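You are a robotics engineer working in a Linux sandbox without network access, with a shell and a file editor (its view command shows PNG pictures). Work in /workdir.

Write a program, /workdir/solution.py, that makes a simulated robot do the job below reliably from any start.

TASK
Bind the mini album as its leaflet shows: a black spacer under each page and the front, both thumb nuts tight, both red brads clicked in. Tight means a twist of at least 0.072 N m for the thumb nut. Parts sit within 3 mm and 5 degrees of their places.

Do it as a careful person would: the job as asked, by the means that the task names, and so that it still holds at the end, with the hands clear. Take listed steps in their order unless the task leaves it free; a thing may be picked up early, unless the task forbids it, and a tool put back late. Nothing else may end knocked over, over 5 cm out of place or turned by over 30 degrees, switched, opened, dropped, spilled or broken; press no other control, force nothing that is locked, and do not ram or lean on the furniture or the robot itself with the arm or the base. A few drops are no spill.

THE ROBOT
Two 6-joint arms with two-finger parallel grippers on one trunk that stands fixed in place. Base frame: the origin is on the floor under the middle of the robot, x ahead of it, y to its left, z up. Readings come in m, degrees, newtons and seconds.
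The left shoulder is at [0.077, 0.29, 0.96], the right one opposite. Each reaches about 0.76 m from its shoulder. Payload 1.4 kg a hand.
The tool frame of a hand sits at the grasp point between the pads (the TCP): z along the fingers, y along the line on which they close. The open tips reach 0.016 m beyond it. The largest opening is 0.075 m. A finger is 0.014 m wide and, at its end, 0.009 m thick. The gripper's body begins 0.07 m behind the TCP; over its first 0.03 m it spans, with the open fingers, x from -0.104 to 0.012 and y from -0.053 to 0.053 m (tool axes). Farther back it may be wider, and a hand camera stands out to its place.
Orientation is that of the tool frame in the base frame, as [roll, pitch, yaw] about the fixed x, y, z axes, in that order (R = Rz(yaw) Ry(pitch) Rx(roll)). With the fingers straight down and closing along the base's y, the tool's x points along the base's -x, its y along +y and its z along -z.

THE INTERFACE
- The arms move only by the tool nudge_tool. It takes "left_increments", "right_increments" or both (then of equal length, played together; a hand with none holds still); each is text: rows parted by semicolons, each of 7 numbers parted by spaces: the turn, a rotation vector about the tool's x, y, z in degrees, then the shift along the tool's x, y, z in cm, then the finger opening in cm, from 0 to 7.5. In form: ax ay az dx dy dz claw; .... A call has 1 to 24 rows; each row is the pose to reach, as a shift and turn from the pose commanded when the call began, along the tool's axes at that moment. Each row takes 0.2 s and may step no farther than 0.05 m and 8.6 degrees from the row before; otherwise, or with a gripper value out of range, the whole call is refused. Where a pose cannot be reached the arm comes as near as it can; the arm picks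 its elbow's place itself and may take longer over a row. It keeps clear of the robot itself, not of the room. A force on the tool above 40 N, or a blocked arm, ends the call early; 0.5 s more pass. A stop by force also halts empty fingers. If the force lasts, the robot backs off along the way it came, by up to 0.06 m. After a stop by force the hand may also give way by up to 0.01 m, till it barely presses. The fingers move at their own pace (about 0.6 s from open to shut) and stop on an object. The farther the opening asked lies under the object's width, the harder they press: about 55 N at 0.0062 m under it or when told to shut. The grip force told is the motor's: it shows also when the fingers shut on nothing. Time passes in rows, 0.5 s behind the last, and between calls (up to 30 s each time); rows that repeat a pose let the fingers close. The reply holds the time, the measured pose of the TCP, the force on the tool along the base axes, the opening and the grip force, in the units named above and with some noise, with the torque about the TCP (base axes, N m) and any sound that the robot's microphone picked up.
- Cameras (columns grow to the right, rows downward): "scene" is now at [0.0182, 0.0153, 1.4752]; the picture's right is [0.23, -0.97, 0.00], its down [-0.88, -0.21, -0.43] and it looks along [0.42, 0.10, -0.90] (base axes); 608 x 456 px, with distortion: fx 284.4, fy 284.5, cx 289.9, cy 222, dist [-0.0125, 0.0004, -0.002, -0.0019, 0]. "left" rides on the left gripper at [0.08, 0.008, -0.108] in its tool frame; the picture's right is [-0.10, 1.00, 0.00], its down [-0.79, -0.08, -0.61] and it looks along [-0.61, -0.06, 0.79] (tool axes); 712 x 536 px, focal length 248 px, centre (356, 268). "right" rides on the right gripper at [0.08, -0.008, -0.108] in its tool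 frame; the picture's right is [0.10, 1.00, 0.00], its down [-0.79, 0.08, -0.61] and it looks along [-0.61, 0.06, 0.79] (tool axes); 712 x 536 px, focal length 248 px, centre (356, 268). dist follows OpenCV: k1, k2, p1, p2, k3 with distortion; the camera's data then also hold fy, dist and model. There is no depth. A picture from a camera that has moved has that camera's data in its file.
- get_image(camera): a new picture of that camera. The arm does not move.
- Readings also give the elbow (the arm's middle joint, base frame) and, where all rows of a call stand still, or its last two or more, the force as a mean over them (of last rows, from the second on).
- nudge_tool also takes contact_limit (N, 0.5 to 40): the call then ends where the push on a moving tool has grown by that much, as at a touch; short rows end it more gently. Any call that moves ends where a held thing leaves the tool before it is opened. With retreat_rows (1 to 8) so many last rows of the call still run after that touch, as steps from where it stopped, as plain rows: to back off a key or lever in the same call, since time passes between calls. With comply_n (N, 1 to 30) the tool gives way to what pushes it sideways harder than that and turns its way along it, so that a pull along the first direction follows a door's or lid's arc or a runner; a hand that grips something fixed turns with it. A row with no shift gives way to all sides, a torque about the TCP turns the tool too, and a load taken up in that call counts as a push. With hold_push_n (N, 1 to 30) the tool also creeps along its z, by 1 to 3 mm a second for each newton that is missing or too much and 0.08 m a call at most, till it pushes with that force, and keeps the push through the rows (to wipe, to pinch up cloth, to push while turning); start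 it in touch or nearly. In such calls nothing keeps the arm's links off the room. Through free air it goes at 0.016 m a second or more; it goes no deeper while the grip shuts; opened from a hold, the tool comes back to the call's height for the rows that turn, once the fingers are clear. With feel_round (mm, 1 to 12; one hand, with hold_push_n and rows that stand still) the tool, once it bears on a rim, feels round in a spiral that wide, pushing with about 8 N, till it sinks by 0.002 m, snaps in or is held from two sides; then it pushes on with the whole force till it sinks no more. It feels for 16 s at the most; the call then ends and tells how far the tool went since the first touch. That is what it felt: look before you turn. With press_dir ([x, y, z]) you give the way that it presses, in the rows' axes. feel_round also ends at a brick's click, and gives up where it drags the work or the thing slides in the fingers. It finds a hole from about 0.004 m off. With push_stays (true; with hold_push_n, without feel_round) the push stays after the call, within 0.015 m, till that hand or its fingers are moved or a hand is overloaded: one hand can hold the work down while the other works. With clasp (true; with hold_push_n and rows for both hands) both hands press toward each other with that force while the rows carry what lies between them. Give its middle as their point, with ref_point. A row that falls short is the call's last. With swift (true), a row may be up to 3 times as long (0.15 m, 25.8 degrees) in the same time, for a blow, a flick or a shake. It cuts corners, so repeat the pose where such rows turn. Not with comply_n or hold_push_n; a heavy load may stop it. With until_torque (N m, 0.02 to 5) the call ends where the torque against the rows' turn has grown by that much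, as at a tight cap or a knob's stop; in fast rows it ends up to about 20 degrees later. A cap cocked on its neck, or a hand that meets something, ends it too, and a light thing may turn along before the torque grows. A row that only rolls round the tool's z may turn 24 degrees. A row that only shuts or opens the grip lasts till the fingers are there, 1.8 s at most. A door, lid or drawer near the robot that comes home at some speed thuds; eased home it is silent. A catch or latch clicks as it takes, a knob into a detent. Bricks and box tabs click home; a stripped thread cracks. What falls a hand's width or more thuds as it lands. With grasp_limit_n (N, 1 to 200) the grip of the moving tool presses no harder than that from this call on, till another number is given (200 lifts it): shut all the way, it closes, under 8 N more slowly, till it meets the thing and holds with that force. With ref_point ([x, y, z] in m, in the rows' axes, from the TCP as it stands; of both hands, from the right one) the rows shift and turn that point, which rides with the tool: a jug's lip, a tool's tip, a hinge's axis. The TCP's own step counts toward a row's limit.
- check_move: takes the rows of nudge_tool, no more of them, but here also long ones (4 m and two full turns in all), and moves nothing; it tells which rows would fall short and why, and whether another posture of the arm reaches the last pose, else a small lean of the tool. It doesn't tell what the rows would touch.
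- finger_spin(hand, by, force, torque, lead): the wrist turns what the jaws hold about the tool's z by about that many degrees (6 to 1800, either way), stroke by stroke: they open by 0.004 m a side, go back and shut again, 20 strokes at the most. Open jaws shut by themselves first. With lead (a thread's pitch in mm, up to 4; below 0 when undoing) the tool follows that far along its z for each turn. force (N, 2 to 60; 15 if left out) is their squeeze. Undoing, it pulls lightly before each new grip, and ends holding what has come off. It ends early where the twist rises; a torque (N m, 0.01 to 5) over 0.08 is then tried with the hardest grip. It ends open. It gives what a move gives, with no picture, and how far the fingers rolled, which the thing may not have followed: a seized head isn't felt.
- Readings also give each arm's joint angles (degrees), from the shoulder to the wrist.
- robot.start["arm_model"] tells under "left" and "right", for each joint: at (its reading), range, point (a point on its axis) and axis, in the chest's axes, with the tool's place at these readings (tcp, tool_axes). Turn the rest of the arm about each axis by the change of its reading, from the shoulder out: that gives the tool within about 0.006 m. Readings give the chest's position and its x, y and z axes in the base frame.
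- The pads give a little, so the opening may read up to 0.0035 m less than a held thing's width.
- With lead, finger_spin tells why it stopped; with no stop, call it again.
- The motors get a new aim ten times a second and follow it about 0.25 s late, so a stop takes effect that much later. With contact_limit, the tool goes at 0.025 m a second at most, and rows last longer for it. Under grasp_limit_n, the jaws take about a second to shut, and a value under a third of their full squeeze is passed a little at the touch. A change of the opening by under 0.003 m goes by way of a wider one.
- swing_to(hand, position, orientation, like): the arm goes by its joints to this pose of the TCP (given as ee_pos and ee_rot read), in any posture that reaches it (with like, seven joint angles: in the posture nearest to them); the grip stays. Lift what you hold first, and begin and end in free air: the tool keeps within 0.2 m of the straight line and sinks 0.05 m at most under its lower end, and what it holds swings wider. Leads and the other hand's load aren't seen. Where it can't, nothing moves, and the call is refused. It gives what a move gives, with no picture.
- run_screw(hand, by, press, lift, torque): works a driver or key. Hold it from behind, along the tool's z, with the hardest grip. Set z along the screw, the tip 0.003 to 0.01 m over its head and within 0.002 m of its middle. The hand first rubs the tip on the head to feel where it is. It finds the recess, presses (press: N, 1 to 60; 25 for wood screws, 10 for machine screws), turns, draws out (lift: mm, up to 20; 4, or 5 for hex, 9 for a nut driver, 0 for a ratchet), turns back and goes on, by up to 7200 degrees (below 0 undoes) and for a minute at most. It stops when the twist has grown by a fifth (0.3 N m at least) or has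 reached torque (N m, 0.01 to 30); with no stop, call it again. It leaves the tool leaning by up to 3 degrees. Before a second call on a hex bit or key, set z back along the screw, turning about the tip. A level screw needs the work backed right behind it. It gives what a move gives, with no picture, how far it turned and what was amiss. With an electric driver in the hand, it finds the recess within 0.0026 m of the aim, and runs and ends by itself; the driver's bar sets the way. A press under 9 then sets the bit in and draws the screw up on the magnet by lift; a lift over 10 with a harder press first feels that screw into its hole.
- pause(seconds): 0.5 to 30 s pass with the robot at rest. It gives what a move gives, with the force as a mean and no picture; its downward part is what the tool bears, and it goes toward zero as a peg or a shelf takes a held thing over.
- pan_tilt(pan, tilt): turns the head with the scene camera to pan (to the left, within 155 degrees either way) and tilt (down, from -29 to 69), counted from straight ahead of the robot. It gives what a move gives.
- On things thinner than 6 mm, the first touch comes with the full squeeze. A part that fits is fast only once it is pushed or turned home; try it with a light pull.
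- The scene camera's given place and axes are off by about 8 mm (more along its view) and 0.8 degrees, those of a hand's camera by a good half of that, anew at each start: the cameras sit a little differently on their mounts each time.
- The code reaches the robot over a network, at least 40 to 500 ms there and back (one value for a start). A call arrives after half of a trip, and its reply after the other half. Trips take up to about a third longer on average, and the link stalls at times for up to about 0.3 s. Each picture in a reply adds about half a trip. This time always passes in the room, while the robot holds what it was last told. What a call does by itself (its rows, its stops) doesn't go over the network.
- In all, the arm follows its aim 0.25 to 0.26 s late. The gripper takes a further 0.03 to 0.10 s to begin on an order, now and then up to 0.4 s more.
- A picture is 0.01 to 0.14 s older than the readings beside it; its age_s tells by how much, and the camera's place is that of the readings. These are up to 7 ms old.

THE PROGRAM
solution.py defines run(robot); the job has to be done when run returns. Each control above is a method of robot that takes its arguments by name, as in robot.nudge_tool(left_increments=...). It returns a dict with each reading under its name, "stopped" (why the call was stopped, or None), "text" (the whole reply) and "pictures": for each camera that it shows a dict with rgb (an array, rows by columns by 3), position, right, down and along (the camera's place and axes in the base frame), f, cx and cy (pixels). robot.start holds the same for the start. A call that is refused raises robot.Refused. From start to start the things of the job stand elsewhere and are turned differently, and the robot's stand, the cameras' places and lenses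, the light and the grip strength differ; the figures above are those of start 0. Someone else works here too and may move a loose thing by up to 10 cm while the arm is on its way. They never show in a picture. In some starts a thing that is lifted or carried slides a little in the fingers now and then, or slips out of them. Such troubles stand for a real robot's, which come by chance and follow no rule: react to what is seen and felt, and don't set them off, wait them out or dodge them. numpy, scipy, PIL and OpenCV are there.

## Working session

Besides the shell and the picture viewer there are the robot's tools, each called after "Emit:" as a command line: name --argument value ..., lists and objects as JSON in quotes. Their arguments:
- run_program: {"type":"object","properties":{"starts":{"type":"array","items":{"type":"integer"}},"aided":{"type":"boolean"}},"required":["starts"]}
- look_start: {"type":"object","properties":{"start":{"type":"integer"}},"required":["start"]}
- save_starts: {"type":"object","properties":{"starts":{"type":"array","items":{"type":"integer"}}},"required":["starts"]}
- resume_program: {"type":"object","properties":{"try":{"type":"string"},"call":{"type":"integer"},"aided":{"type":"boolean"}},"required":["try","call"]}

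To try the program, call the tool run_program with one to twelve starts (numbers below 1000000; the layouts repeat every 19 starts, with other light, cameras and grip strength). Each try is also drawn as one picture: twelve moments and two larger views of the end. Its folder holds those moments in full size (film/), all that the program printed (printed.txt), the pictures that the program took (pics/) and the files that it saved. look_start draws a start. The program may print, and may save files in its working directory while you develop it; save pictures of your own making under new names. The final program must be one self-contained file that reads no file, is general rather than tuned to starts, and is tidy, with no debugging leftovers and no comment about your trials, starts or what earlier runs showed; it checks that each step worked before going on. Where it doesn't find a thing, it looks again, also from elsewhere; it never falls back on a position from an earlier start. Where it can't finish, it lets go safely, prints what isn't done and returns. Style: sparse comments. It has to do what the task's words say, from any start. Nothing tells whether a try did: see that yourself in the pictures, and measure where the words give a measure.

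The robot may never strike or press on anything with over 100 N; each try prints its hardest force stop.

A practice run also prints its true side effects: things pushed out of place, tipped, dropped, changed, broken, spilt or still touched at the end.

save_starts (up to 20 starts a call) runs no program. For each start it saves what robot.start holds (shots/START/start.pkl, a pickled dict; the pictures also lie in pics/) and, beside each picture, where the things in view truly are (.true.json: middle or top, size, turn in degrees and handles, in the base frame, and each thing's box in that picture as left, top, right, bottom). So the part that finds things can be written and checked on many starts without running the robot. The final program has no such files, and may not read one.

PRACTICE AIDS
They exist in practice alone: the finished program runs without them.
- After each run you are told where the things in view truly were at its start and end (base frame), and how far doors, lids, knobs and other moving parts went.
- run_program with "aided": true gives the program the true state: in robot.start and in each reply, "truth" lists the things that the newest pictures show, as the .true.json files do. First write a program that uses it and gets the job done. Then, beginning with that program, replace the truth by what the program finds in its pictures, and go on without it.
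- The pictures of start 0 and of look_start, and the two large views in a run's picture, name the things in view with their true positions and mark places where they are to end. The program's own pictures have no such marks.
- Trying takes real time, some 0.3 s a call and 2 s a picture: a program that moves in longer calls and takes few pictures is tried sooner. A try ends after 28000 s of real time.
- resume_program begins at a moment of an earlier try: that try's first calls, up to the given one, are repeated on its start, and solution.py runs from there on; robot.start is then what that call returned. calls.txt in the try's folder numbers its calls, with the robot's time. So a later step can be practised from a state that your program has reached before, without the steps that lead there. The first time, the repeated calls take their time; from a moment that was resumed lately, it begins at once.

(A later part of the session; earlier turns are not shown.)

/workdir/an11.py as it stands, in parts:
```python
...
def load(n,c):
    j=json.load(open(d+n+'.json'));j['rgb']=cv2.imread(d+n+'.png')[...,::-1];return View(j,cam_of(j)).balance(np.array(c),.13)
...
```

View /workdir/v/a.png

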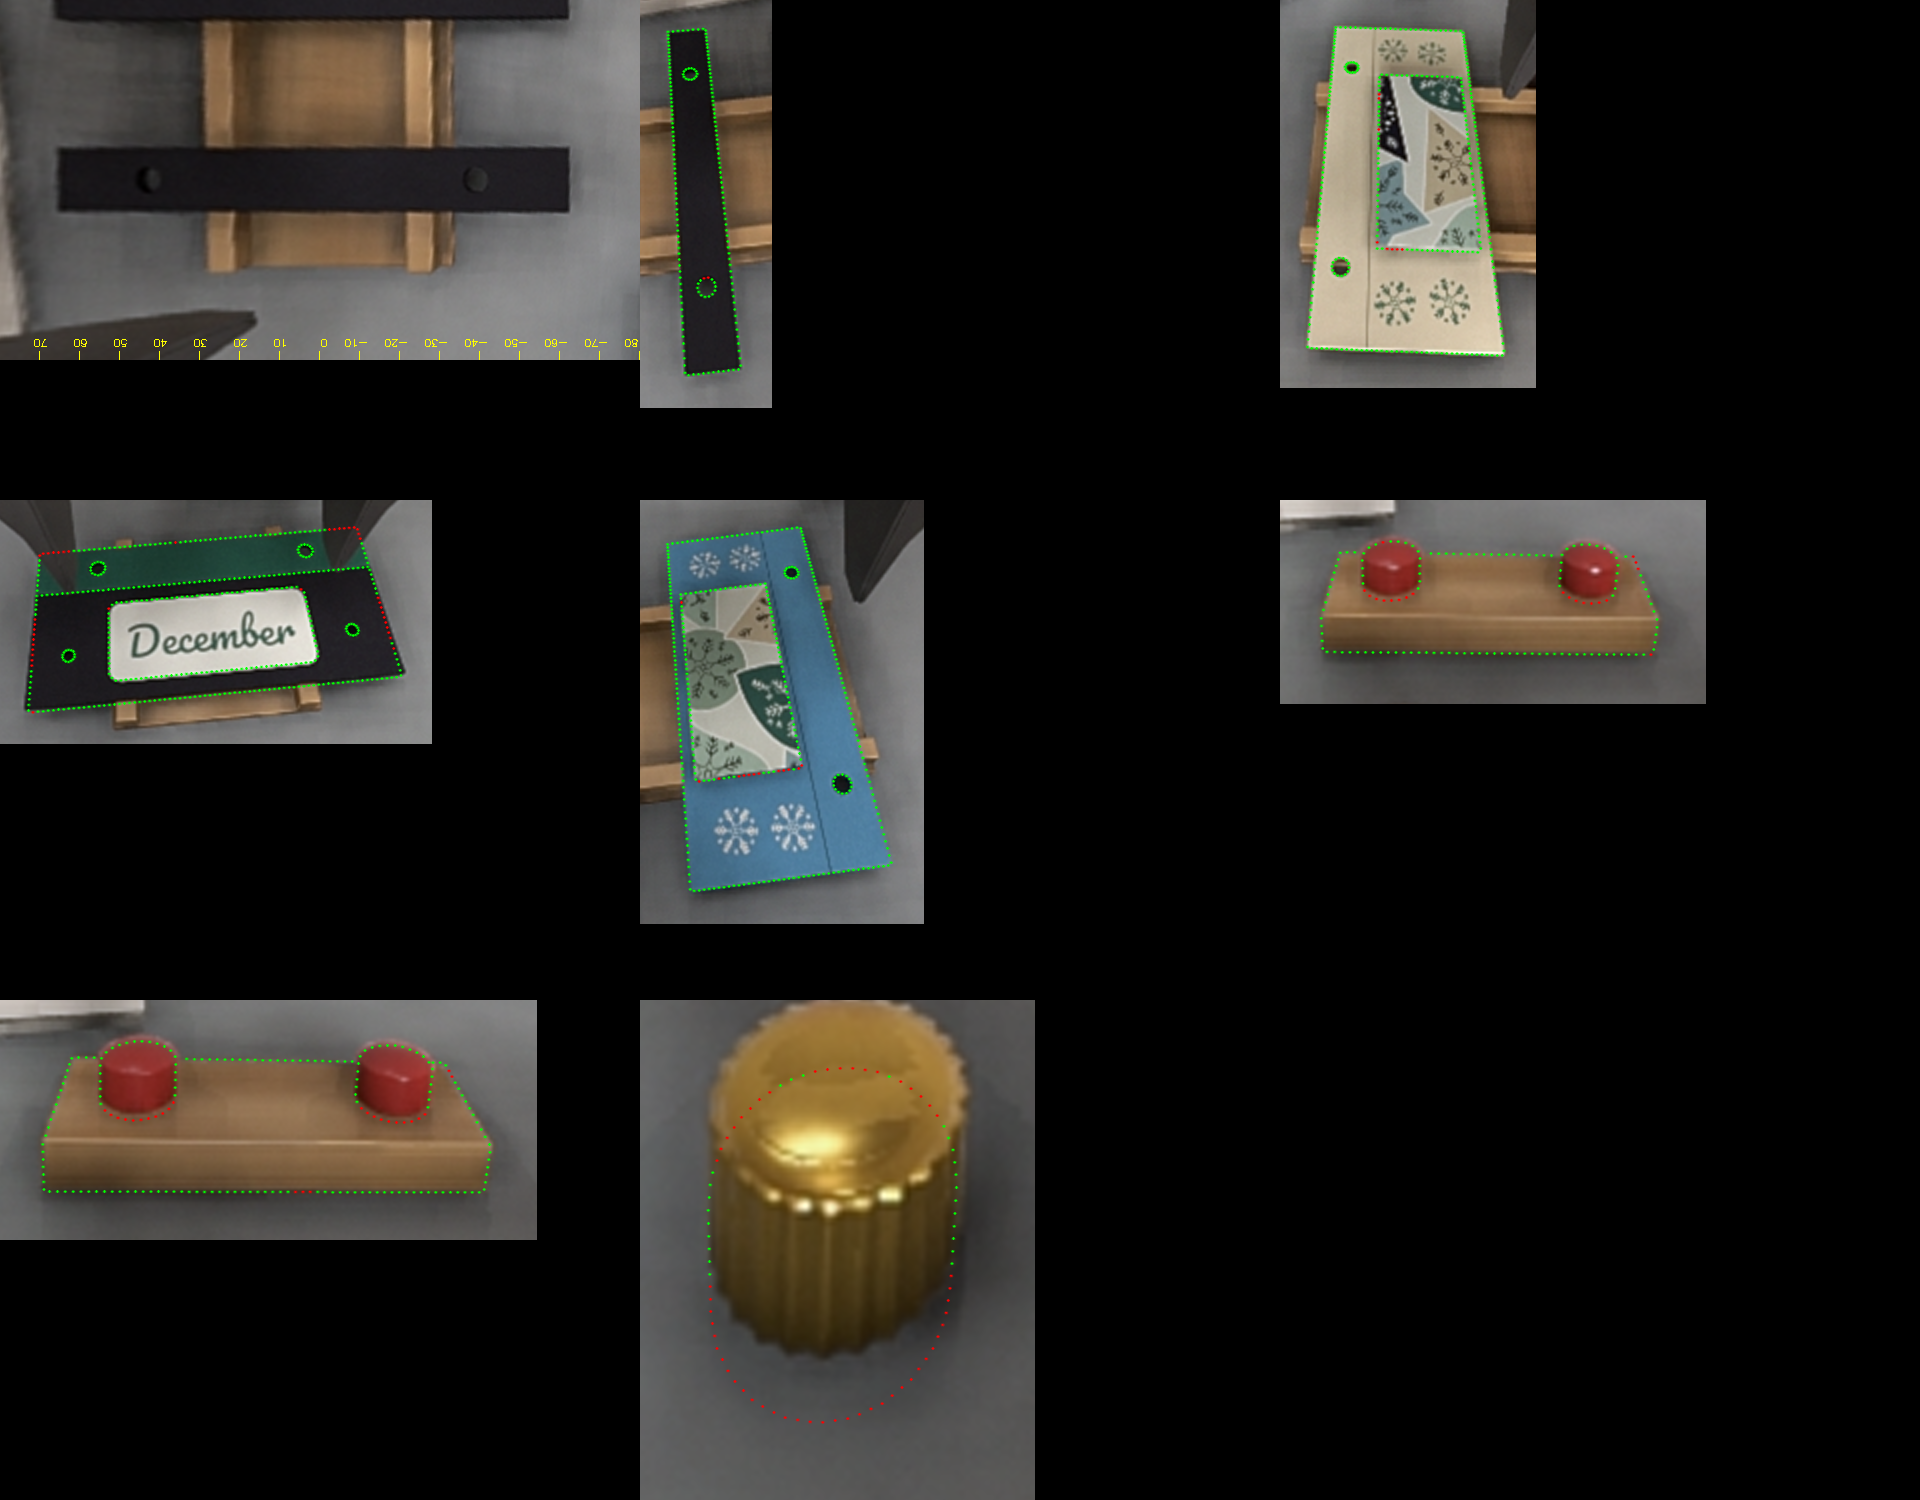

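```bash
cd /workdir; ls; cat src/a_geom.py
```

```text
an1.py
an10.py
an11.py
an2.py
an3.py
an4.py
an5.py
an6.py
an7.py
an8.py
an9.py
cal.pkl
dims.py
kin.py
lib.py
mont.py
pics
runs
shots
solution.py
src
start0
v
"""Binds the mini album: spacers, pages and front onto the posts, then the thumb nuts and the brads."""
from collections import namedtuple

import cv2
import numpy as np
from scipy.ndimage import map_coordinates, uniform_filter1d
from scipy.optimize import least_squares
from scipy.spatial.transform import Rotation

MM = 1e-3
DEG = np.pi / 180
norm = np.linalg.norm
inv = np.linalg.inv


class Trouble(Exception):
    """A step did not work out."""


# ---------------------------------------------------------------- poses (4 x 4)

def pose(p=(0, 0, 0), turn=(0, 0, 0)):
    T = np.eye(4)
    T[:3, :3] = cv2.Rodrigues(np.asarray(turn, float))[0]
    T[:3, 3] = p
    return T


def level(p, yaw):
    return pose(p, (0, 0, yaw))


def apply(T, points):
    return np.asarray(points, float) @ T[:3, :3].T + T[:3, 3]


def turn_of(T):
    return Rotation.from_matrix(T[:3, :3]).as_rotvec()


def twist(T):
    return np.r_[T[:3, 3], turn_of(T)]


def yaw_of(T):
    return np.arctan2(T[1, 0], T[0, 0])


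def lean_of(T):
    return np.arccos(np.clip(T[2, 2], -1, 1))


def wrap(angle):
    return (angle + np.pi) % (2 * np.pi) - np.pi


def moved(T, shift):
    T = T.copy()
    T[:3, 3] += shift
    return T


def hand_pose(p, heading, tilt=0.0):
    """Fingers down and leaning toward the heading, with the camera behind them."""
    return level(p, heading) @ pose(turn=(0, np.pi - tilt, 0))


def spread(xy, z, lean, yaw):
    return np.array([xy * MM, xy * MM, z * MM, lean * DEG, lean * DEG, yaw * DEG])
```

```bash
cd /workdir; cat src/b_vision.py; cat lib.py kin.py mont.py
```

```text
# ---------------------------------------------------------------- the parts (mm; z = 0 is the top face)

COLOURS = dict(
    table=(1, 1, 1), blue=(.57, .91, 1.15), green=(.22, .48, .4), red=(1.33, .3, .26), cream=(1.6, 1.48, 1.25),
    black=(.24, .23, .26), label=(1.5, 1.5, 1.42), kraft=(1.25, .98, .62), walnut=(.88, .66, .51),
    pine=(1.15, .9, .64), brass=(.9, .65, .2), photo=(1.05, 1.13, 1.05), hole=(.15, .14, .13))

# A convex solid or flat mark. Its outline is sought where `colour` ends (side 1) or where `around` ends (side -1).
Shape = namedtuple('Shape', 'points colour side around weight')


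def shape(points, colour, side=1, around=None, weight=1.0):
    return Shape(np.asarray(points, float) * MM, colour, side, around, weight)


def box(x0, x1, y0, y1, z0, z1, bevel=0.0):
    flat = [(x, y) for x in (x0, x1) for y in (y0 + bevel, y1 - bevel)]
    flat += [(x, y) for x in (x0 + bevel, x1 - bevel) for y in (y0, y1)] if bevel else []
    return [(x, y, z) for x, y in flat for z in {z0, z1}]


def lathe(x, y, profile):
    angles = np.arange(24) * np.pi / 12
    return [(x + r * np.cos(a), y + r * np.sin(a), z) for r, z in profile for a in angles]


HALF_LENGTH, HALF_WIDTH, HOLE_X, HOLE_Y = 62.5, 29.0, 40.0, 20.6
BRAD_X, BRAD_Y = 50.0, -12.0
CARD, STRIP, COVER, PANEL = 2.0, 4.0, 3.0, 4.0
POST, HOLDER_DEPTH = 39.8, 14.7


def holes(x, y, radius, around):
    return [shape(lathe(s * x, y, [(radius, 0)]), 'hole', -1, around, 2.0) for s in (-1, 1)]


def panel(colour):
    return shape(box(-33.9, 33.9, -24.7, 8.8, 0, PANEL), 'photo', -1, colour, 0.5)


def page_model(colour):
    card = shape(box(-HALF_LENGTH, HALF_LENGTH, -HALF_WIDTH, HALF_WIDTH, -CARD, 0), colour)
    return [card, *holes(HOLE_X, HOLE_Y, 2.8, colour), panel(colour)]


def front_model():
    return [shape(box(-HALF_LENGTH, HALF_LENGTH, -HALF_WIDTH, HALF_WIDTH, -COVER, 0), 'black'),
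            shape(box(-HALF_LENGTH, HALF_LENGTH, 11.5, HALF_WIDTH, 0, 0), 'green'),
            shape(box(-36, 36, -22, 6, 0, 0, 2), 'label'),
            *holes(HOLE_X, HOLE_Y, 2.8, 'green'), *holes(BRAD_X, BRAD_Y, 2.1, 'black')]


def spacer_model():
    return [shape(box(-HALF_LENGTH, HALF_LENGTH, -8, 8, -STRIP, 0), 'black'), *holes(HOLE_X, 0, 2.8, 'black')]


def posts(foot):
    profile = [(2.25, foot), (2.5, POST - 1.6), (1.2, POST)]
    return [shape(lathe(s * HOLE_X, HOLE_Y, profile), 'brass', weight=2.0) for s in (-1, 1)]


def back_model():
    return [shape(box(-77.3, 77.3, -43.2, 43.2, -HOLDER_DEPTH, -3.6, .5), 'walnut'),
            shape(box(-HALF_LENGTH, HALF_LENGTH, -HALF_WIDTH, HALF_WIDTH, 0, 0), 'kraft'), panel('kraft')]


# ---------------------------------------------------------------- pictures

def tone(rgb):
    """Brightness and two hues, scaled so that a distance of 1 is a usual scatter of one material."""
    g = np.log(np.asarray(rgb, np.float32) + .15)
    hue = g[..., ::2] - g[..., 1:2]
    hue /= np.sqrt(1 + (hue ** 2).sum(-1, keepdims=True) / .36)
    return np.concatenate([g.mean(-1, keepdims=True) / .3, hue / .11], -1)


TONES = {name: tone(rgb) for name, rgb in COLOURS.items()}


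def fill_hull(mask, pixels, grow=0):
    hull = cv2.convexHull(np.round(np.clip(pixels, -2000, 2000) * 8).astype(np.int32))
    cv2.fillConvexPoly(mask, hull, 1, shift=3)
    if grow:
        cv2.polylines(mask, [hull], True, 1, 2 * grow, shift=3)


class View:
    """A picture with its camera's pose, in colours relative to the grey of the table."""

    def __init__(self, picture, camera):
        self.raw = np.asarray(picture['rgb'], np.float32)
        self.camera = camera
        self.f = np.array([picture['f'], picture.get('fy', picture['f'])])
        self.centre = np.array([picture['cx'], picture['cy']], float)
        self.dist = picture.get('dist')
        self.hidden = np.zeros(self.raw.shape[:2], np.uint8)
        self.rgb = self.raw / 120

    def pixels(self, points):
        """Pixels of points given in the camera's frame."""
        q = points[..., :2] / np.maximum(points[..., 2:], 1e-3)
        if self.dist is not None:
            k1, k2, p1, p2, k3 = self.dist
            x, y = np.moveaxis(np.clip(q, -2.5, 2.5), -1, 0)
            r = x * x + y * y
            q = np.stack([x * k + 2 * p1 * x * y + p2 * (r + 2 * x * x),
                          y * k + 2 * p2 * x * y + p1 * (r + 2 * y * y)], -1)
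        return q * self.f + self.centre

    def project(self, points):
        return self.pixels(apply(inv(self.camera), points))

    def sample(self, pixels):
        """Colours at a grid of pixels, and whether they can be seen."""
        u = np.asarray(pixels, np.float32)
        rgb = cv2.remap(self.rgb, u, None, cv2.INTER_CUBIC, borderMode=cv2.BORDER_REPLICATE)
        return np.maximum(rgb, 0), cv2.remap(self.hidden, u, None, cv2.INTER_NEAREST, borderValue=1) == 0

    def hide(self, shapes, T, grow=2):
        for s in shapes:
            fill_hull(self.hidden, self.project(apply(T, s.points)), grow)

    def plan(self, centre, radius, step):
        """The level plane through centre as seen from above: colours, visibility and points."""
        ticks = np.arange(-int(radius / step), int(radius / step) + 1) * step
        x, y = np.meshgrid(ticks, ticks)
        points = np.dstack([x, y, 0 * x]) + centre
        return (*self.sample(self.project(points)), points)

    def balance(self, centre, radius):
        self.rgb = self.raw / 120
        rgb, seen, _ = self.plan(centre, radius, radius / 50)
        rgb = rgb[seen]
        t = tone(rgb)
        grey = (abs(t[:, 1:]).max(1) < 2.2) & (rgb.mean(1) > .45)
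        if grey.sum() > 100:
            rgb, t = rgb[grey], t[grey] * (1.5, 2.5, 2.5)
            seeds = t[::max(len(t) // 150, 1)]
            near = ((t[None] - seeds[:, None]) ** 2).sum(-1) < 1
            self.rgb = self.rgb / np.median(rgb[near[near.sum(1).argmax()]], axis=0)
        return self


# ---------------------------------------------------------------- finding and measuring

Fit = namedtuple('Fit', 'T info score seen')


def outline(view, shapes, T):
    """Points on the visible outlines (in the model's frame), with their outward normals in the picture."""
    covered = view.hidden.copy()
    found = []
    for s in reversed(shapes):
        u = view.pixels(apply(T, s.points))
        a = cv2.convexHull(u.astype(np.float32), returnPoints=False).ravel()
        if s.side and len(a) > 2:
            b = np.roll(a, -1)
            length = norm(u[b] - u[a], axis=1) + 1e-9
            ends = np.r_[0, np.cumsum(length)]
            at = np.linspace(0, ends[-1], int(np.clip(ends[-1] / 2.5, 14, 400)), endpoint=False)
            k = np.searchsorted(ends, at, 'right') - 1
            part = ((at - ends[k]) / length[k])[:, None]
            points = s.points[a[k]] * (1 - part) + s.points[b[k]] * part
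            along = ((u[b] - u[a]) / length[:, None])[k]
            normals = along[:, ::-1] * (1, -1)
            normals *= np.sign((normals * (u[a[k]] - u.mean(0))).sum(1))[:, None] * s.side
            v = view.pixels(apply(T, points)).astype(np.float32)
            free = cv2.remap(covered, v[None], None, cv2.INTER_NEAREST, borderValue=1)[0] == 0
            found.append((s, points[free], normals[free]))
        fill_hull(covered, u, 1)
    return found


def trace(view, s, pixels, normals, reach):
    """How far along each normal the shape's edge lies, and how sure that is."""
    steps = np.arange(-reach - 2, reach + 2.1, .5)
    rgb, seen = view.sample(pixels[:, None] + steps[:, None] * normals[:, None])
    rgb = uniform_filter1d(rgb, 3, axis=0, mode='nearest') if len(rgb) > 30 else rgb
    slope = norm(rgb[:, 5:-3] - rgb[:, 3:-5], axis=-1)
    inside, outside = tone(rgb[:, :-8]), tone(rgb[:, 8:])
    own = TONES[s.colour if s.side > 0 else s.around]
    own = (own + np.median(inside[:, :len(steps) // 2 - 4].reshape(-1, 3), axis=0)) / 2
    like = [1 / (1 + (((t - own) * (.7, 1, 1)) ** 2).sum(-1) / 3) for t in (inside, outside)]
    strength = np.minimum(slope / (rgb[:, 4:-4].mean(-1) + .2), .35) + .1 * slope
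    score = strength * like[0] * np.clip(1 + 2 * (like[0] - like[1]), .1, 1.5)
    score *= np.exp(-(steps[4:-4] / reach) ** 2) * seen[:, :-8] * seen[:, 8:]
    peak = (slope[:, 1:-1] >= slope[:, :-2]) & (slope[:, 1:-1] >= slope[:, 2:])
    score = score[:, 1:-1] * peak
    row, k = np.arange(len(rgb)), score.argmax(1)
    a, b, c = slope[row, k], slope[row, k + 1], slope[row, k + 2]
    offset = steps[k + 5] + .25 * (a - c) / np.minimum(a - 2 * b + c, -1e-6)
    return offset, np.clip((score[row, k] - .03) / .15, 0, 1)


def fit(view, shapes, start, sigma, reaches=(5, 4, 3, 2, 1.5)):
    """Moves a model from `start` (give or take sigma, along its own axes) onto the edges in the picture."""
    base = inv(view.camera) @ start
    x = np.zeros(6)
    info, score, seen = np.zeros((6, 6)), 0.0, 0
    for reach in reaches:
        T = base @ pose(x[:3], x[3:])
        rows = []
        for s, points, normals in outline(view, shapes, T):
            if len(points) > 2:
                u = view.pixels(apply(T, points))
                offset, sure = trace(view, s, u, normals, reach)
                rows.append(np.c_[points, normals, offset, sure, np.full(len(u), s.weight)])
        if not rows:
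            break
        points, normals, offset, sure, weight = np.split(np.vstack(rows), [3, 5, 6, 7], axis=1)
        offset, sure, weight = offset.ravel(), sure.ravel(), weight.ravel()
        u = view.pixels(apply(T, points))
        J = np.stack([((view.pixels(apply(T @ pose(d[:3], d[3:]), points)) - u) * normals).sum(1)
                      for d in np.eye(6) * 1e-5], 1) / 1e-5
        step = np.zeros(6)
        for width in (1.5 * reach, reach, max(.7 * reach, 1.3), max(.5 * reach, 1.3)):
            miss = offset - J @ step
            w = sure * weight * np.maximum(1 - (miss / width) ** 2, 0) ** 2
            info = J.T @ (J * w[:, None])
            step = np.linalg.solve(info + np.diag(sigma ** -2.0), J.T @ (w * offset) - x / sigma ** 2)
        x = twist(pose(x[:3], x[3:]) @ pose(step[:3], step[3:]))
        score, seen = np.average((sure > .3) & (abs(miss) < 1), weights=weight), len(u)
    return Fit(start @ pose(x[:3], x[3:]), info, score, seen)


def search(view, shapes, centre, radius, yaws, count=1, step=2 * MM, apart=20 * MM):
    """Level poses near centre at which the model's top view matches the picture, best first."""
    size = max(norm(s.points[:, :2], axis=1).max() for s in shapes) + 6 * MM
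    rgb, seen, points = view.plan(centre, radius + size, step)
    tones = tone(rgb)
    names = sorted({s.colour for s in shapes})
    likeness = [np.where(seen, 1 / (1 + ((tones - TONES[n]) ** 2).sum(-1) / 4) - .4, 0).astype(np.float32)
                for n in names]
    n = int(size / step)
    best, best_yaw = np.full(seen.shape, -9.0), np.zeros(seen.shape)
    for yaw in yaws:
        label = np.full((2 * n + 1, 2 * n + 1), -1)
        for s in shapes:
            mask = np.zeros(label.shape, np.uint8)
            fill_hull(mask, apply(level((0, 0, 0), yaw), s.points)[:, :2] / step + n)
            label[mask > 0] = names.index(s.colour)
        body = (label >= 0).astype(np.uint8)
        rim = cv2.dilate(body, np.ones((5, 5), np.uint8)) - body
        total = 0
        for k, like in enumerate(likeness):
            kernel = (label == k) / body.sum() - (.4 * rim / rim.sum() if names[k] == shapes[0].colour else 0)
            total = total + cv2.filter2D(like, -1, kernel.astype(np.float32), borderType=cv2.BORDER_CONSTANT)
        best_yaw[total > best] = yaw
        best = np.maximum(best, total)
    best[norm(points - centre, axis=-1) > radius] = -9
    found = []
    for _ in range(count):
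        k = np.unravel_index(best.argmax(), best.shape)
        found.append((best[k], level(points[k], best_yaw[k])))
        best[norm(points - points[k], axis=-1) < apart] = -9
    return found
import glob,pickle,json
src=''.join(open(f).read() for f in sorted(glob.glob('/workdir/src/[a-y]_*.py')))
exec(compile(src,'sol','exec'))
np.set_printoptions(suppress=True,linewidth=200,precision=2)
from mont import mont
def cam_of(pic):
    T=np.eye(4);T[:3,:3]=Rotation.from_matrix(np.array([pic['right'],pic['down'],pic['along']]).T).as_matrix();T[:3,3]=pic['position'];return T
def draw(view,items,sc=3,pad=15):
    im=cv2.resize(np.clip(view.rgb[...,::-1]*125,0,255).astype('u1'),None,fx=sc,fy=sc,interpolation=cv2.INTER_CUBIC);U=[]
    hid=cv2.resize(view.hidden,None,fx=sc,fy=sc,interpolation=cv2.INTER_NEAREST)
    cv2.drawContours(im,cv2.findContours(hid,cv2.RETR_LIST,cv2.CHAIN_APPROX_NONE)[0],-1,(255,0,255),1)
    for shapes,T in items:
        C=inv(view.camera)@T
        for s,p,n in outline(view,shapes,C):
            if len(p)<3: continue
            u=view.pixels(apply(C,p));o,w=trace(view,s,u,n,2);U.append(u)
            for a,b,c in zip(u,o,w): cv2.circle(im,tuple(np.round(((a+.5)*sc-.5)*4).astype(int)),3,(0,255,0) if c>.3 and abs(b)<1 else (0,0,255),-1,cv2.LINE_AA,2)
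    if not U: return im[::sc,::sc]
    U=np.vstack(U);a=np.maximum(U.min(0)-pad,0).astype(int)*sc;b=(U.max(0)+pad).astype(int)*sc
    return im[a[1]:b[1],a[0]:b[0]]
import numpy as np, pickle
from scipy.spatial.transform import Rotation as Rot
from scipy.optimize import least_squares
class Arm:
    def __init__(s, m, chest=np.array([0,0,.96])):
        s.at=np.radians(m['at']); s.pt=np.array(m['point'])+chest; s.ax=np.array(m['axis'],float)
        s.rng=np.radians(m['range']); s.tcp=np.array(m['tcp'])+chest; s.R=np.array(m['tool_axes']).T
        s.idx=[0,1,3,4,5,6]
    def fk(s,q):
        R=np.eye(3);t=np.zeros(3)
        for i in s.idx:
            a=s.ax[i]/np.linalg.norm(s.ax[i])
            Ri=Rot.from_rotvec(a*(q[i]-s.at[i])).as_matrix()
            t=t+R@(s.pt[i]-Ri@s.pt[i]);R=R@Ri
        return R@s.tcp+t,R@s.R
    def ik(s,p,R,q0=None):
        q0=s.at.copy() if q0 is None else q0.copy()
        def f(x):
            q=q0.copy();q[s.idx]=x
            a,b=s.fk(q)
            return np.r_[(a-p),0.2*Rot.from_matrix(b@R.T).as_rotvec()]
        lo,hi=s.rng[s.idx].T
        r=least_squares(f,np.clip(q0[s.idx],lo+1e-3,hi-1e-3),bounds=(lo,hi))
        q=q0.copy();q[s.idx]=r.x
        return q,np.linalg.norm(r.fun)
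def down(yaw,tilt=0):
    # yaw: heading of tool -x (deg); tilt: fingers lean towards that heading
    return (Rot.from_euler('z',yaw,degrees=True)*Rot.from_euler('y',-tilt,degrees=True)).as_matrix()@np.diag([-1.,1,-1])
if __name__=='__main__':
    d=pickle.load(open('shots/0/start.pkl','rb'))
    A={h:Arm(d['arm_model'][h]) for h in ('left','right')}
    for h,p,y,t in [('right',(.377,-.026,.79),45,0),('right',(.377,-.026,.79),-45,0),('right',(.377,-.026,.79),135,0),('left',(.377,-.026,.79),-45,0),('left',(.377,-.026,.79),45,0),('left',(.377,-.026,.79),-135,0),
       ('right',(.412,.16,.765),38,0),('left',(.412,.16,.765),38,0),('right',(.56,.0,.765),45,0),('left',(.56,.0,.765),45,0),('right',(.59,-.18,.765),58,0),('left',(.206,.188,.765),37,0),('left',(.206,.188,.765),-143,0),('left',(.33,.27,.765),-45,0),
       ('right',(.737,-.045,.76),20,30),('right',(.737,-.045,.76),20,40),('right',(.737,-.045,.76),20,50),('right',(.62,-.009,.76),27,0),('right',(.62,-.009,.76),27,15),('right',(.683,-.138,.755),15,15),('right',(.683,-.138,.755),15,25)]:
        q,e=A[h].ik(np.array(p),down(y,t));print(h,p,y,t,np.degrees(q).round(0),round(e*1000,1))
import cv2,numpy as np,sys
def mont(fs,out,cols=2,crop=None,sc=1,flip=True):
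    ims=[]
    for f in fs:
        a=cv2.imread(f) if isinstance(f,str) else f
        if flip and not (isinstance(f,str) and 'scene' in f): a=a[::-1,::-1]
        if crop: a=a[crop[1]:crop[3],crop[0]:crop[2]]
        a=cv2.resize(np.ascontiguousarray(a),None,fx=sc,fy=sc,interpolation=cv2.INTER_CUBIC if sc>=1 else cv2.INTER_AREA)
        if isinstance(f,str): cv2.putText(a,f.split('/')[-1][:-4],(4,14),0,.5,(0,255,255),1)
        ims.append(a)
    H=max(a.shape[0] for a in ims);W=max(a.shape[1] for a in ims)
    ims=[np.pad(a,((0,H-a.shape[0]),(0,W-a.shape[1]),(0,0))) for a in ims]
    while len(ims)%cols: ims.append(ims[0]*0)
    cv2.imwrite(out,np.vstack([np.hstack(ims[i:i+cols]) for i in range(0,len(ims),cols)]))
```

View /workdir/start0/pics/000_scene.png

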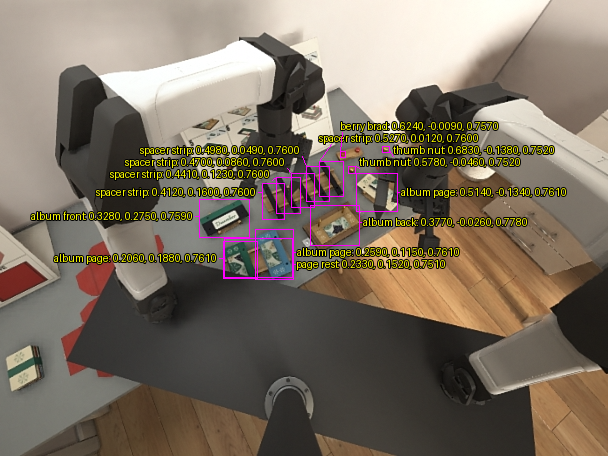

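```bash
cd /workdir; cat shots/0/pics/000_scene.true.json | python3 -c "
import json,sys
d=json.load(sys.stdin)
for t in (d if isinstance(d,list) else d.get('things',d)): print(t)
" | cut -c1-260; python3 -c "
import pickle
d=pickle.load(open('shots/0/start.pkl','rb'))
print(d.keys()); print(d['arm_model']); print({k:v for k,v in d['pictures']['left'].items() if k!='rgb'})
"; ls runs runs/003_start0; cat an9.py | head -80
```

```text
{'name': 'spacer strip', 'centre': [0.412, 0.16, 0.76], 'size': [0.125, 0.016, 0.004], 'yaw': 38.0, 'tilt': 0, 'foot_top_z': [0.758, 0.762], 'box': [262, 183, 284, 219]}
{'name': 'album page', 'centre': [0.259, 0.115, 0.761], 'size': [0.125, 0.058, 0.006], 'yaw': -143.0, 'tilt': 0, 'foot_top_z': [0.758, 0.764], 'box': [255, 229, 293, 279]}
{'name': 'spacer strip', 'centre': [0.441, 0.123, 0.76], 'size': [0.125, 0.016, 0.004], 'yaw': 38.0, 'tilt': 0, 'foot_top_z': [0.758, 0.762], 'box': [276, 177, 300, 213]}
{'name': 'album page', 'centre': [0.59, -0.182, 0.761], 'size': [0.125, 0.058, 0.006], 'yaw': 58.0, 'tilt': 0, 'foot_top_z': [0.758, 0.764]}
{'name': 'spacer strip', 'centre': [0.47, 0.086, 0.76], 'size': [0.125, 0.016, 0.004], 'yaw': 38.0, 'tilt': 0, 'foot_top_z': [0.758, 0.762], 'box': [291, 173, 314, 207]}
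{'name': 'album page', 'centre': [0.514, -0.134, 0.761], 'size': [0.125, 0.058, 0.006], 'yaw': 58.0, 'tilt': 0, 'foot_top_z': [0.758, 0.764], 'box': [356, 173, 397, 211]}
{'name': 'spacer strip', 'centre': [0.498, 0.049, 0.76], 'size': [0.125, 0.016, 0.004], 'yaw': 38.0, 'tilt': 0, 'foot_top_z': [0.758, 0.762], 'box': [306, 166, 329, 201]}
{'name': 'album page', 'centre': [0.206, 0.188, 0.761], 'size': [0.125, 0.058, 0.006], 'yaw': -143.0, 'tilt': 0, 'foot_top_z': [0.758, 0.764], 'box': [223, 241, 257, 278]}
{'name': 'spacer strip', 'centre': [0.527, 0.012, 0.76], 'size': [0.125, 0.016, 0.004], 'yaw': 38.0, 'tilt': 0, 'foot_top_z': [0.758, 0.762], 'box': [319, 161, 343, 196]}
{'name': 'album front', 'centre': [0.328, 0.275, 0.759], 'size': [0.125, 0.058, 0.003], 'yaw': -45.0, 'tilt': 0, 'foot_top_z': [0.758, 0.761], 'box': [199, 199, 249, 237]}
{'name': 'thumb nut', 'centre': [0.578, -0.046, 0.752], 'size': [0.018, 0.018, 0.014], 'yaw': -148.0, 'tilt': 0, 'foot_top_z': [0.745, 0.758], 'box': [348, 166, 355, 173]}
{'name': 'berry brad', 'centre': [0.624, -0.009, 0.757], 'size': [0.015, 0.015, 0.016], 'yaw': -148.0, 'tilt': 0, 'foot_top_z': [0.749, 0.766], 'box': [340, 151, 345, 157]}
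{'name': 'thumb nut', 'centre': [0.683, -0.138, 0.752], 'size': [0.018, 0.018, 0.014], 'yaw': -134.0, 'tilt': 0, 'foot_top_z': [0.745, 0.758], 'box': [382, 146, 389, 152]}
{'name': 'berry brad', 'centre': [0.65, -0.052, 0.757], 'size': [0.015, 0.015, 0.016], 'yaw': -148.0, 'tilt': 0, 'foot_top_z': [0.749, 0.766]}
{'name': 'page rest', 'centre': [0.233, 0.152, 0.751], 'size': [0.16, 0.072, 0.013], 'yaw': -53.0, 'tilt': 0, 'foot_top_z': [0.745, 0.758], 'box': [224, 238, 292, 277]}
{'name': 'album back', 'centre': [0.377, -0.026, 0.778], 'size': [0.125, 0.058, 0.042], 'yaw': -45.0, 'tilt': 0, 'foot_top_z': [0.757, 0.799], 'box': [310, 205, 359, 245]}
dict_keys(['stopped', 'text', 't', 'left_ee_pos', 'left_ee_rot', 'left_wrist_force', 'left_wrist_torque', 'left_gripper_width', 'left_grip_force', 'left_joint angles', 'left_elbow', 'right_ee_pos', 'right_ee_rot', 'right_wrist_force', 'right_wrist_torque', 'right_gripper_width', 'right_grip_force', 'right_joint angles', 'right_elbow', 'chest position', 'chest axes', 'head pan, tilt', 'pictures', 'arm_model'])
{'left': {'at': [31.44, 16.36, 0.0, 88.04, 75.15, 89.63, 31.36], 'range': [[-148.0, 173.0], [-88.0, 118.0], [0.0, 0.0], [2.0, 175.0], [-88.0, 88.0], [2.0, 178.0], [-118.0, 118.0]], 'point': [[0.06, 0.3, -0.0409], [0.0771, 0.2895, 0.0], [0.0771, 0.2895, 0.0], [0.1405, 0.2508, 0.2533], [0.3557, 0.1192, 0.2505], [0.3899, 0.0983, 0.1768], [0.3563, 0.1186, 0.1412]], 'axis': [[0.0, 0.0, -1.0], [0.5216, 0.8532, 0.0], [0.0, 0.0, 0.0], [0.5216, 0.8532, 0.0], [0.5216, 0.8532, 0.0], [0.8532, -0.5216, 0.0079], [-0.0034, 0.0096, 0.9999]], 'slides': [False, False, False, False, False, False, False], 'tcp': [0.3128, 0.1174, 0.0101], 'tool_axes': [[-1.0, 0.0015, -0.0034], [0.0015, 1.0, -0.0096], [0.0034, -0.0096, -0.9999]]}, 'right': {'at':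 [29.74, 13.47, 0.0, 91.93, 74.77, 89.72, 29.57], 'range': [[-148.0, 173.0], [-88.0, 118.0], [0.0, 0.0], [2.0, 175.0], [-88.0, 88.0], [2.0, 178.0], [-118.0, 118.0]], 'point': [[0.06, -0.3, -0.0409], [0.0774, -0.2901, 0.0], [0.0774, -0.2901, 0.0], [0.1307, -0.2596, 0.2567], [0.3497, -0.1345, 0.2495], [0.3838, -0.115, 0.1754], [0.3493, -0.1345, 0.1402]], 'axis': [[0.0, 0.0, 1.0], [-0.4961, 0.8683, 0.0], [0.0, 0.0, 0.0], [-0.4961, 0.8683, 0.0], [-0.4961, 0.8683, 0.0], [-0.8683, -0.4961, 0.0029], [-0.0049, 0.0027, -1.0]], 'slides': [False, False, False, False, False, False, False], 'tcp': [0.3047, -0.1343, 0.0094], 'tool_axes': [[-1.0, -0.003, 0.0049], [-0.003, 1.0, 0.0027], [-0.0049, 0.0027, -1.0]]}}
{'position': array([0.2331, 0.1257, 1.0764]), 'right': array([ 0.0987,  0.9951, -0.0093]), 'down': array([ 0.7852, -0.0721,  0.615 ]), 'along': array([ 0.6113, -0.068 , -0.7885]), 'f': 248.2, 'cx': 356.0, 'cy': 268.0, 'age_s': 0.037}
runs:
002_start0
003_start0
003_start3
004_start0
005_start0

runs/003_start0:
calls.txt
film
film.png
log.pkl
pics
printed.txt
solution.py
from lib import *
from kin import Arm
OUT=pickle.load(open('cal.pkl','rb'))
A=level((.377,-.026,.7595),-45*DEG)
def T_of(p,R): T=np.eye(4);T[:3,:3]=R;T[:3,3]=p;return T
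for s in (0,3):
  LOG,PICS,M=pickle.load(open(f'runs/003_start{s}/log.pkl','rb'))
  for h in ('right','left'):
    O=[o for o in OUT if o[0]==s and o[1]==h];arm=Arm(M[h])
    L=[l for l in LOG if l['h']==h];dirs=[];last=np.zeros(7);d=np.zeros(7)
    for l in L:
        q=np.array(l['q']);d=np.clip(d+(q-last)/.2,-1,1);last=q
        if l['tag'] in('view','hyst'):dirs.append(d[arm.idx])
    D=[]
    for o,d in zip(O,dirs):
        tool=T_of(*o[3]);q=np.radians(o[4]);D.append((q,inv(T_of(*arm.fk(q)))@tool,inv(tool)@o[7],o[5],d))
    if (s,h)==(0,'left'):D.pop(6)
    def pred(x,q,e,mount,d):
        q=q.copy();p,R=arm.fk(q);r=np.hypot(p[0]-.06,p[1]-(.3 if h=='left' else -.3))
        q[arm.idx]+=x[:6]+x[12:18]*d
        return pose(x[18:21])@T_of(*arm.fk(q))@e@mount@pose(x[6:9],x[9:12])
    sig=np.r_[[2*DEG]*6,[4*MM]*3,[.5*DEG]*3,[.3*DEG]*6,[1*MM]*3]
    res=lambda x:np.array([twist(inv(A)@pred(x,q,e,m,d)@o)/spread(1,1,1,1) for q,e,m,o,d in D])
    r=least_squares(lambda x:np.r_[(res(x)/[.5,.5,.5,.25,.25,.1]).ravel(),x/sig],np.zeros(21),x_scale=sig,loss='soft_l1')
    x=r.x;print(s,h,'joint',x[:6]/DEG,'mount',x[6:9]/MM,x[9:12]/DEG,'play',x[12:18]/DEG,'base',x[18:]/MM);print('   rms',np.sqrt((res(x)**2).mean(0)),'max',abs(res(x)).max(0))
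```

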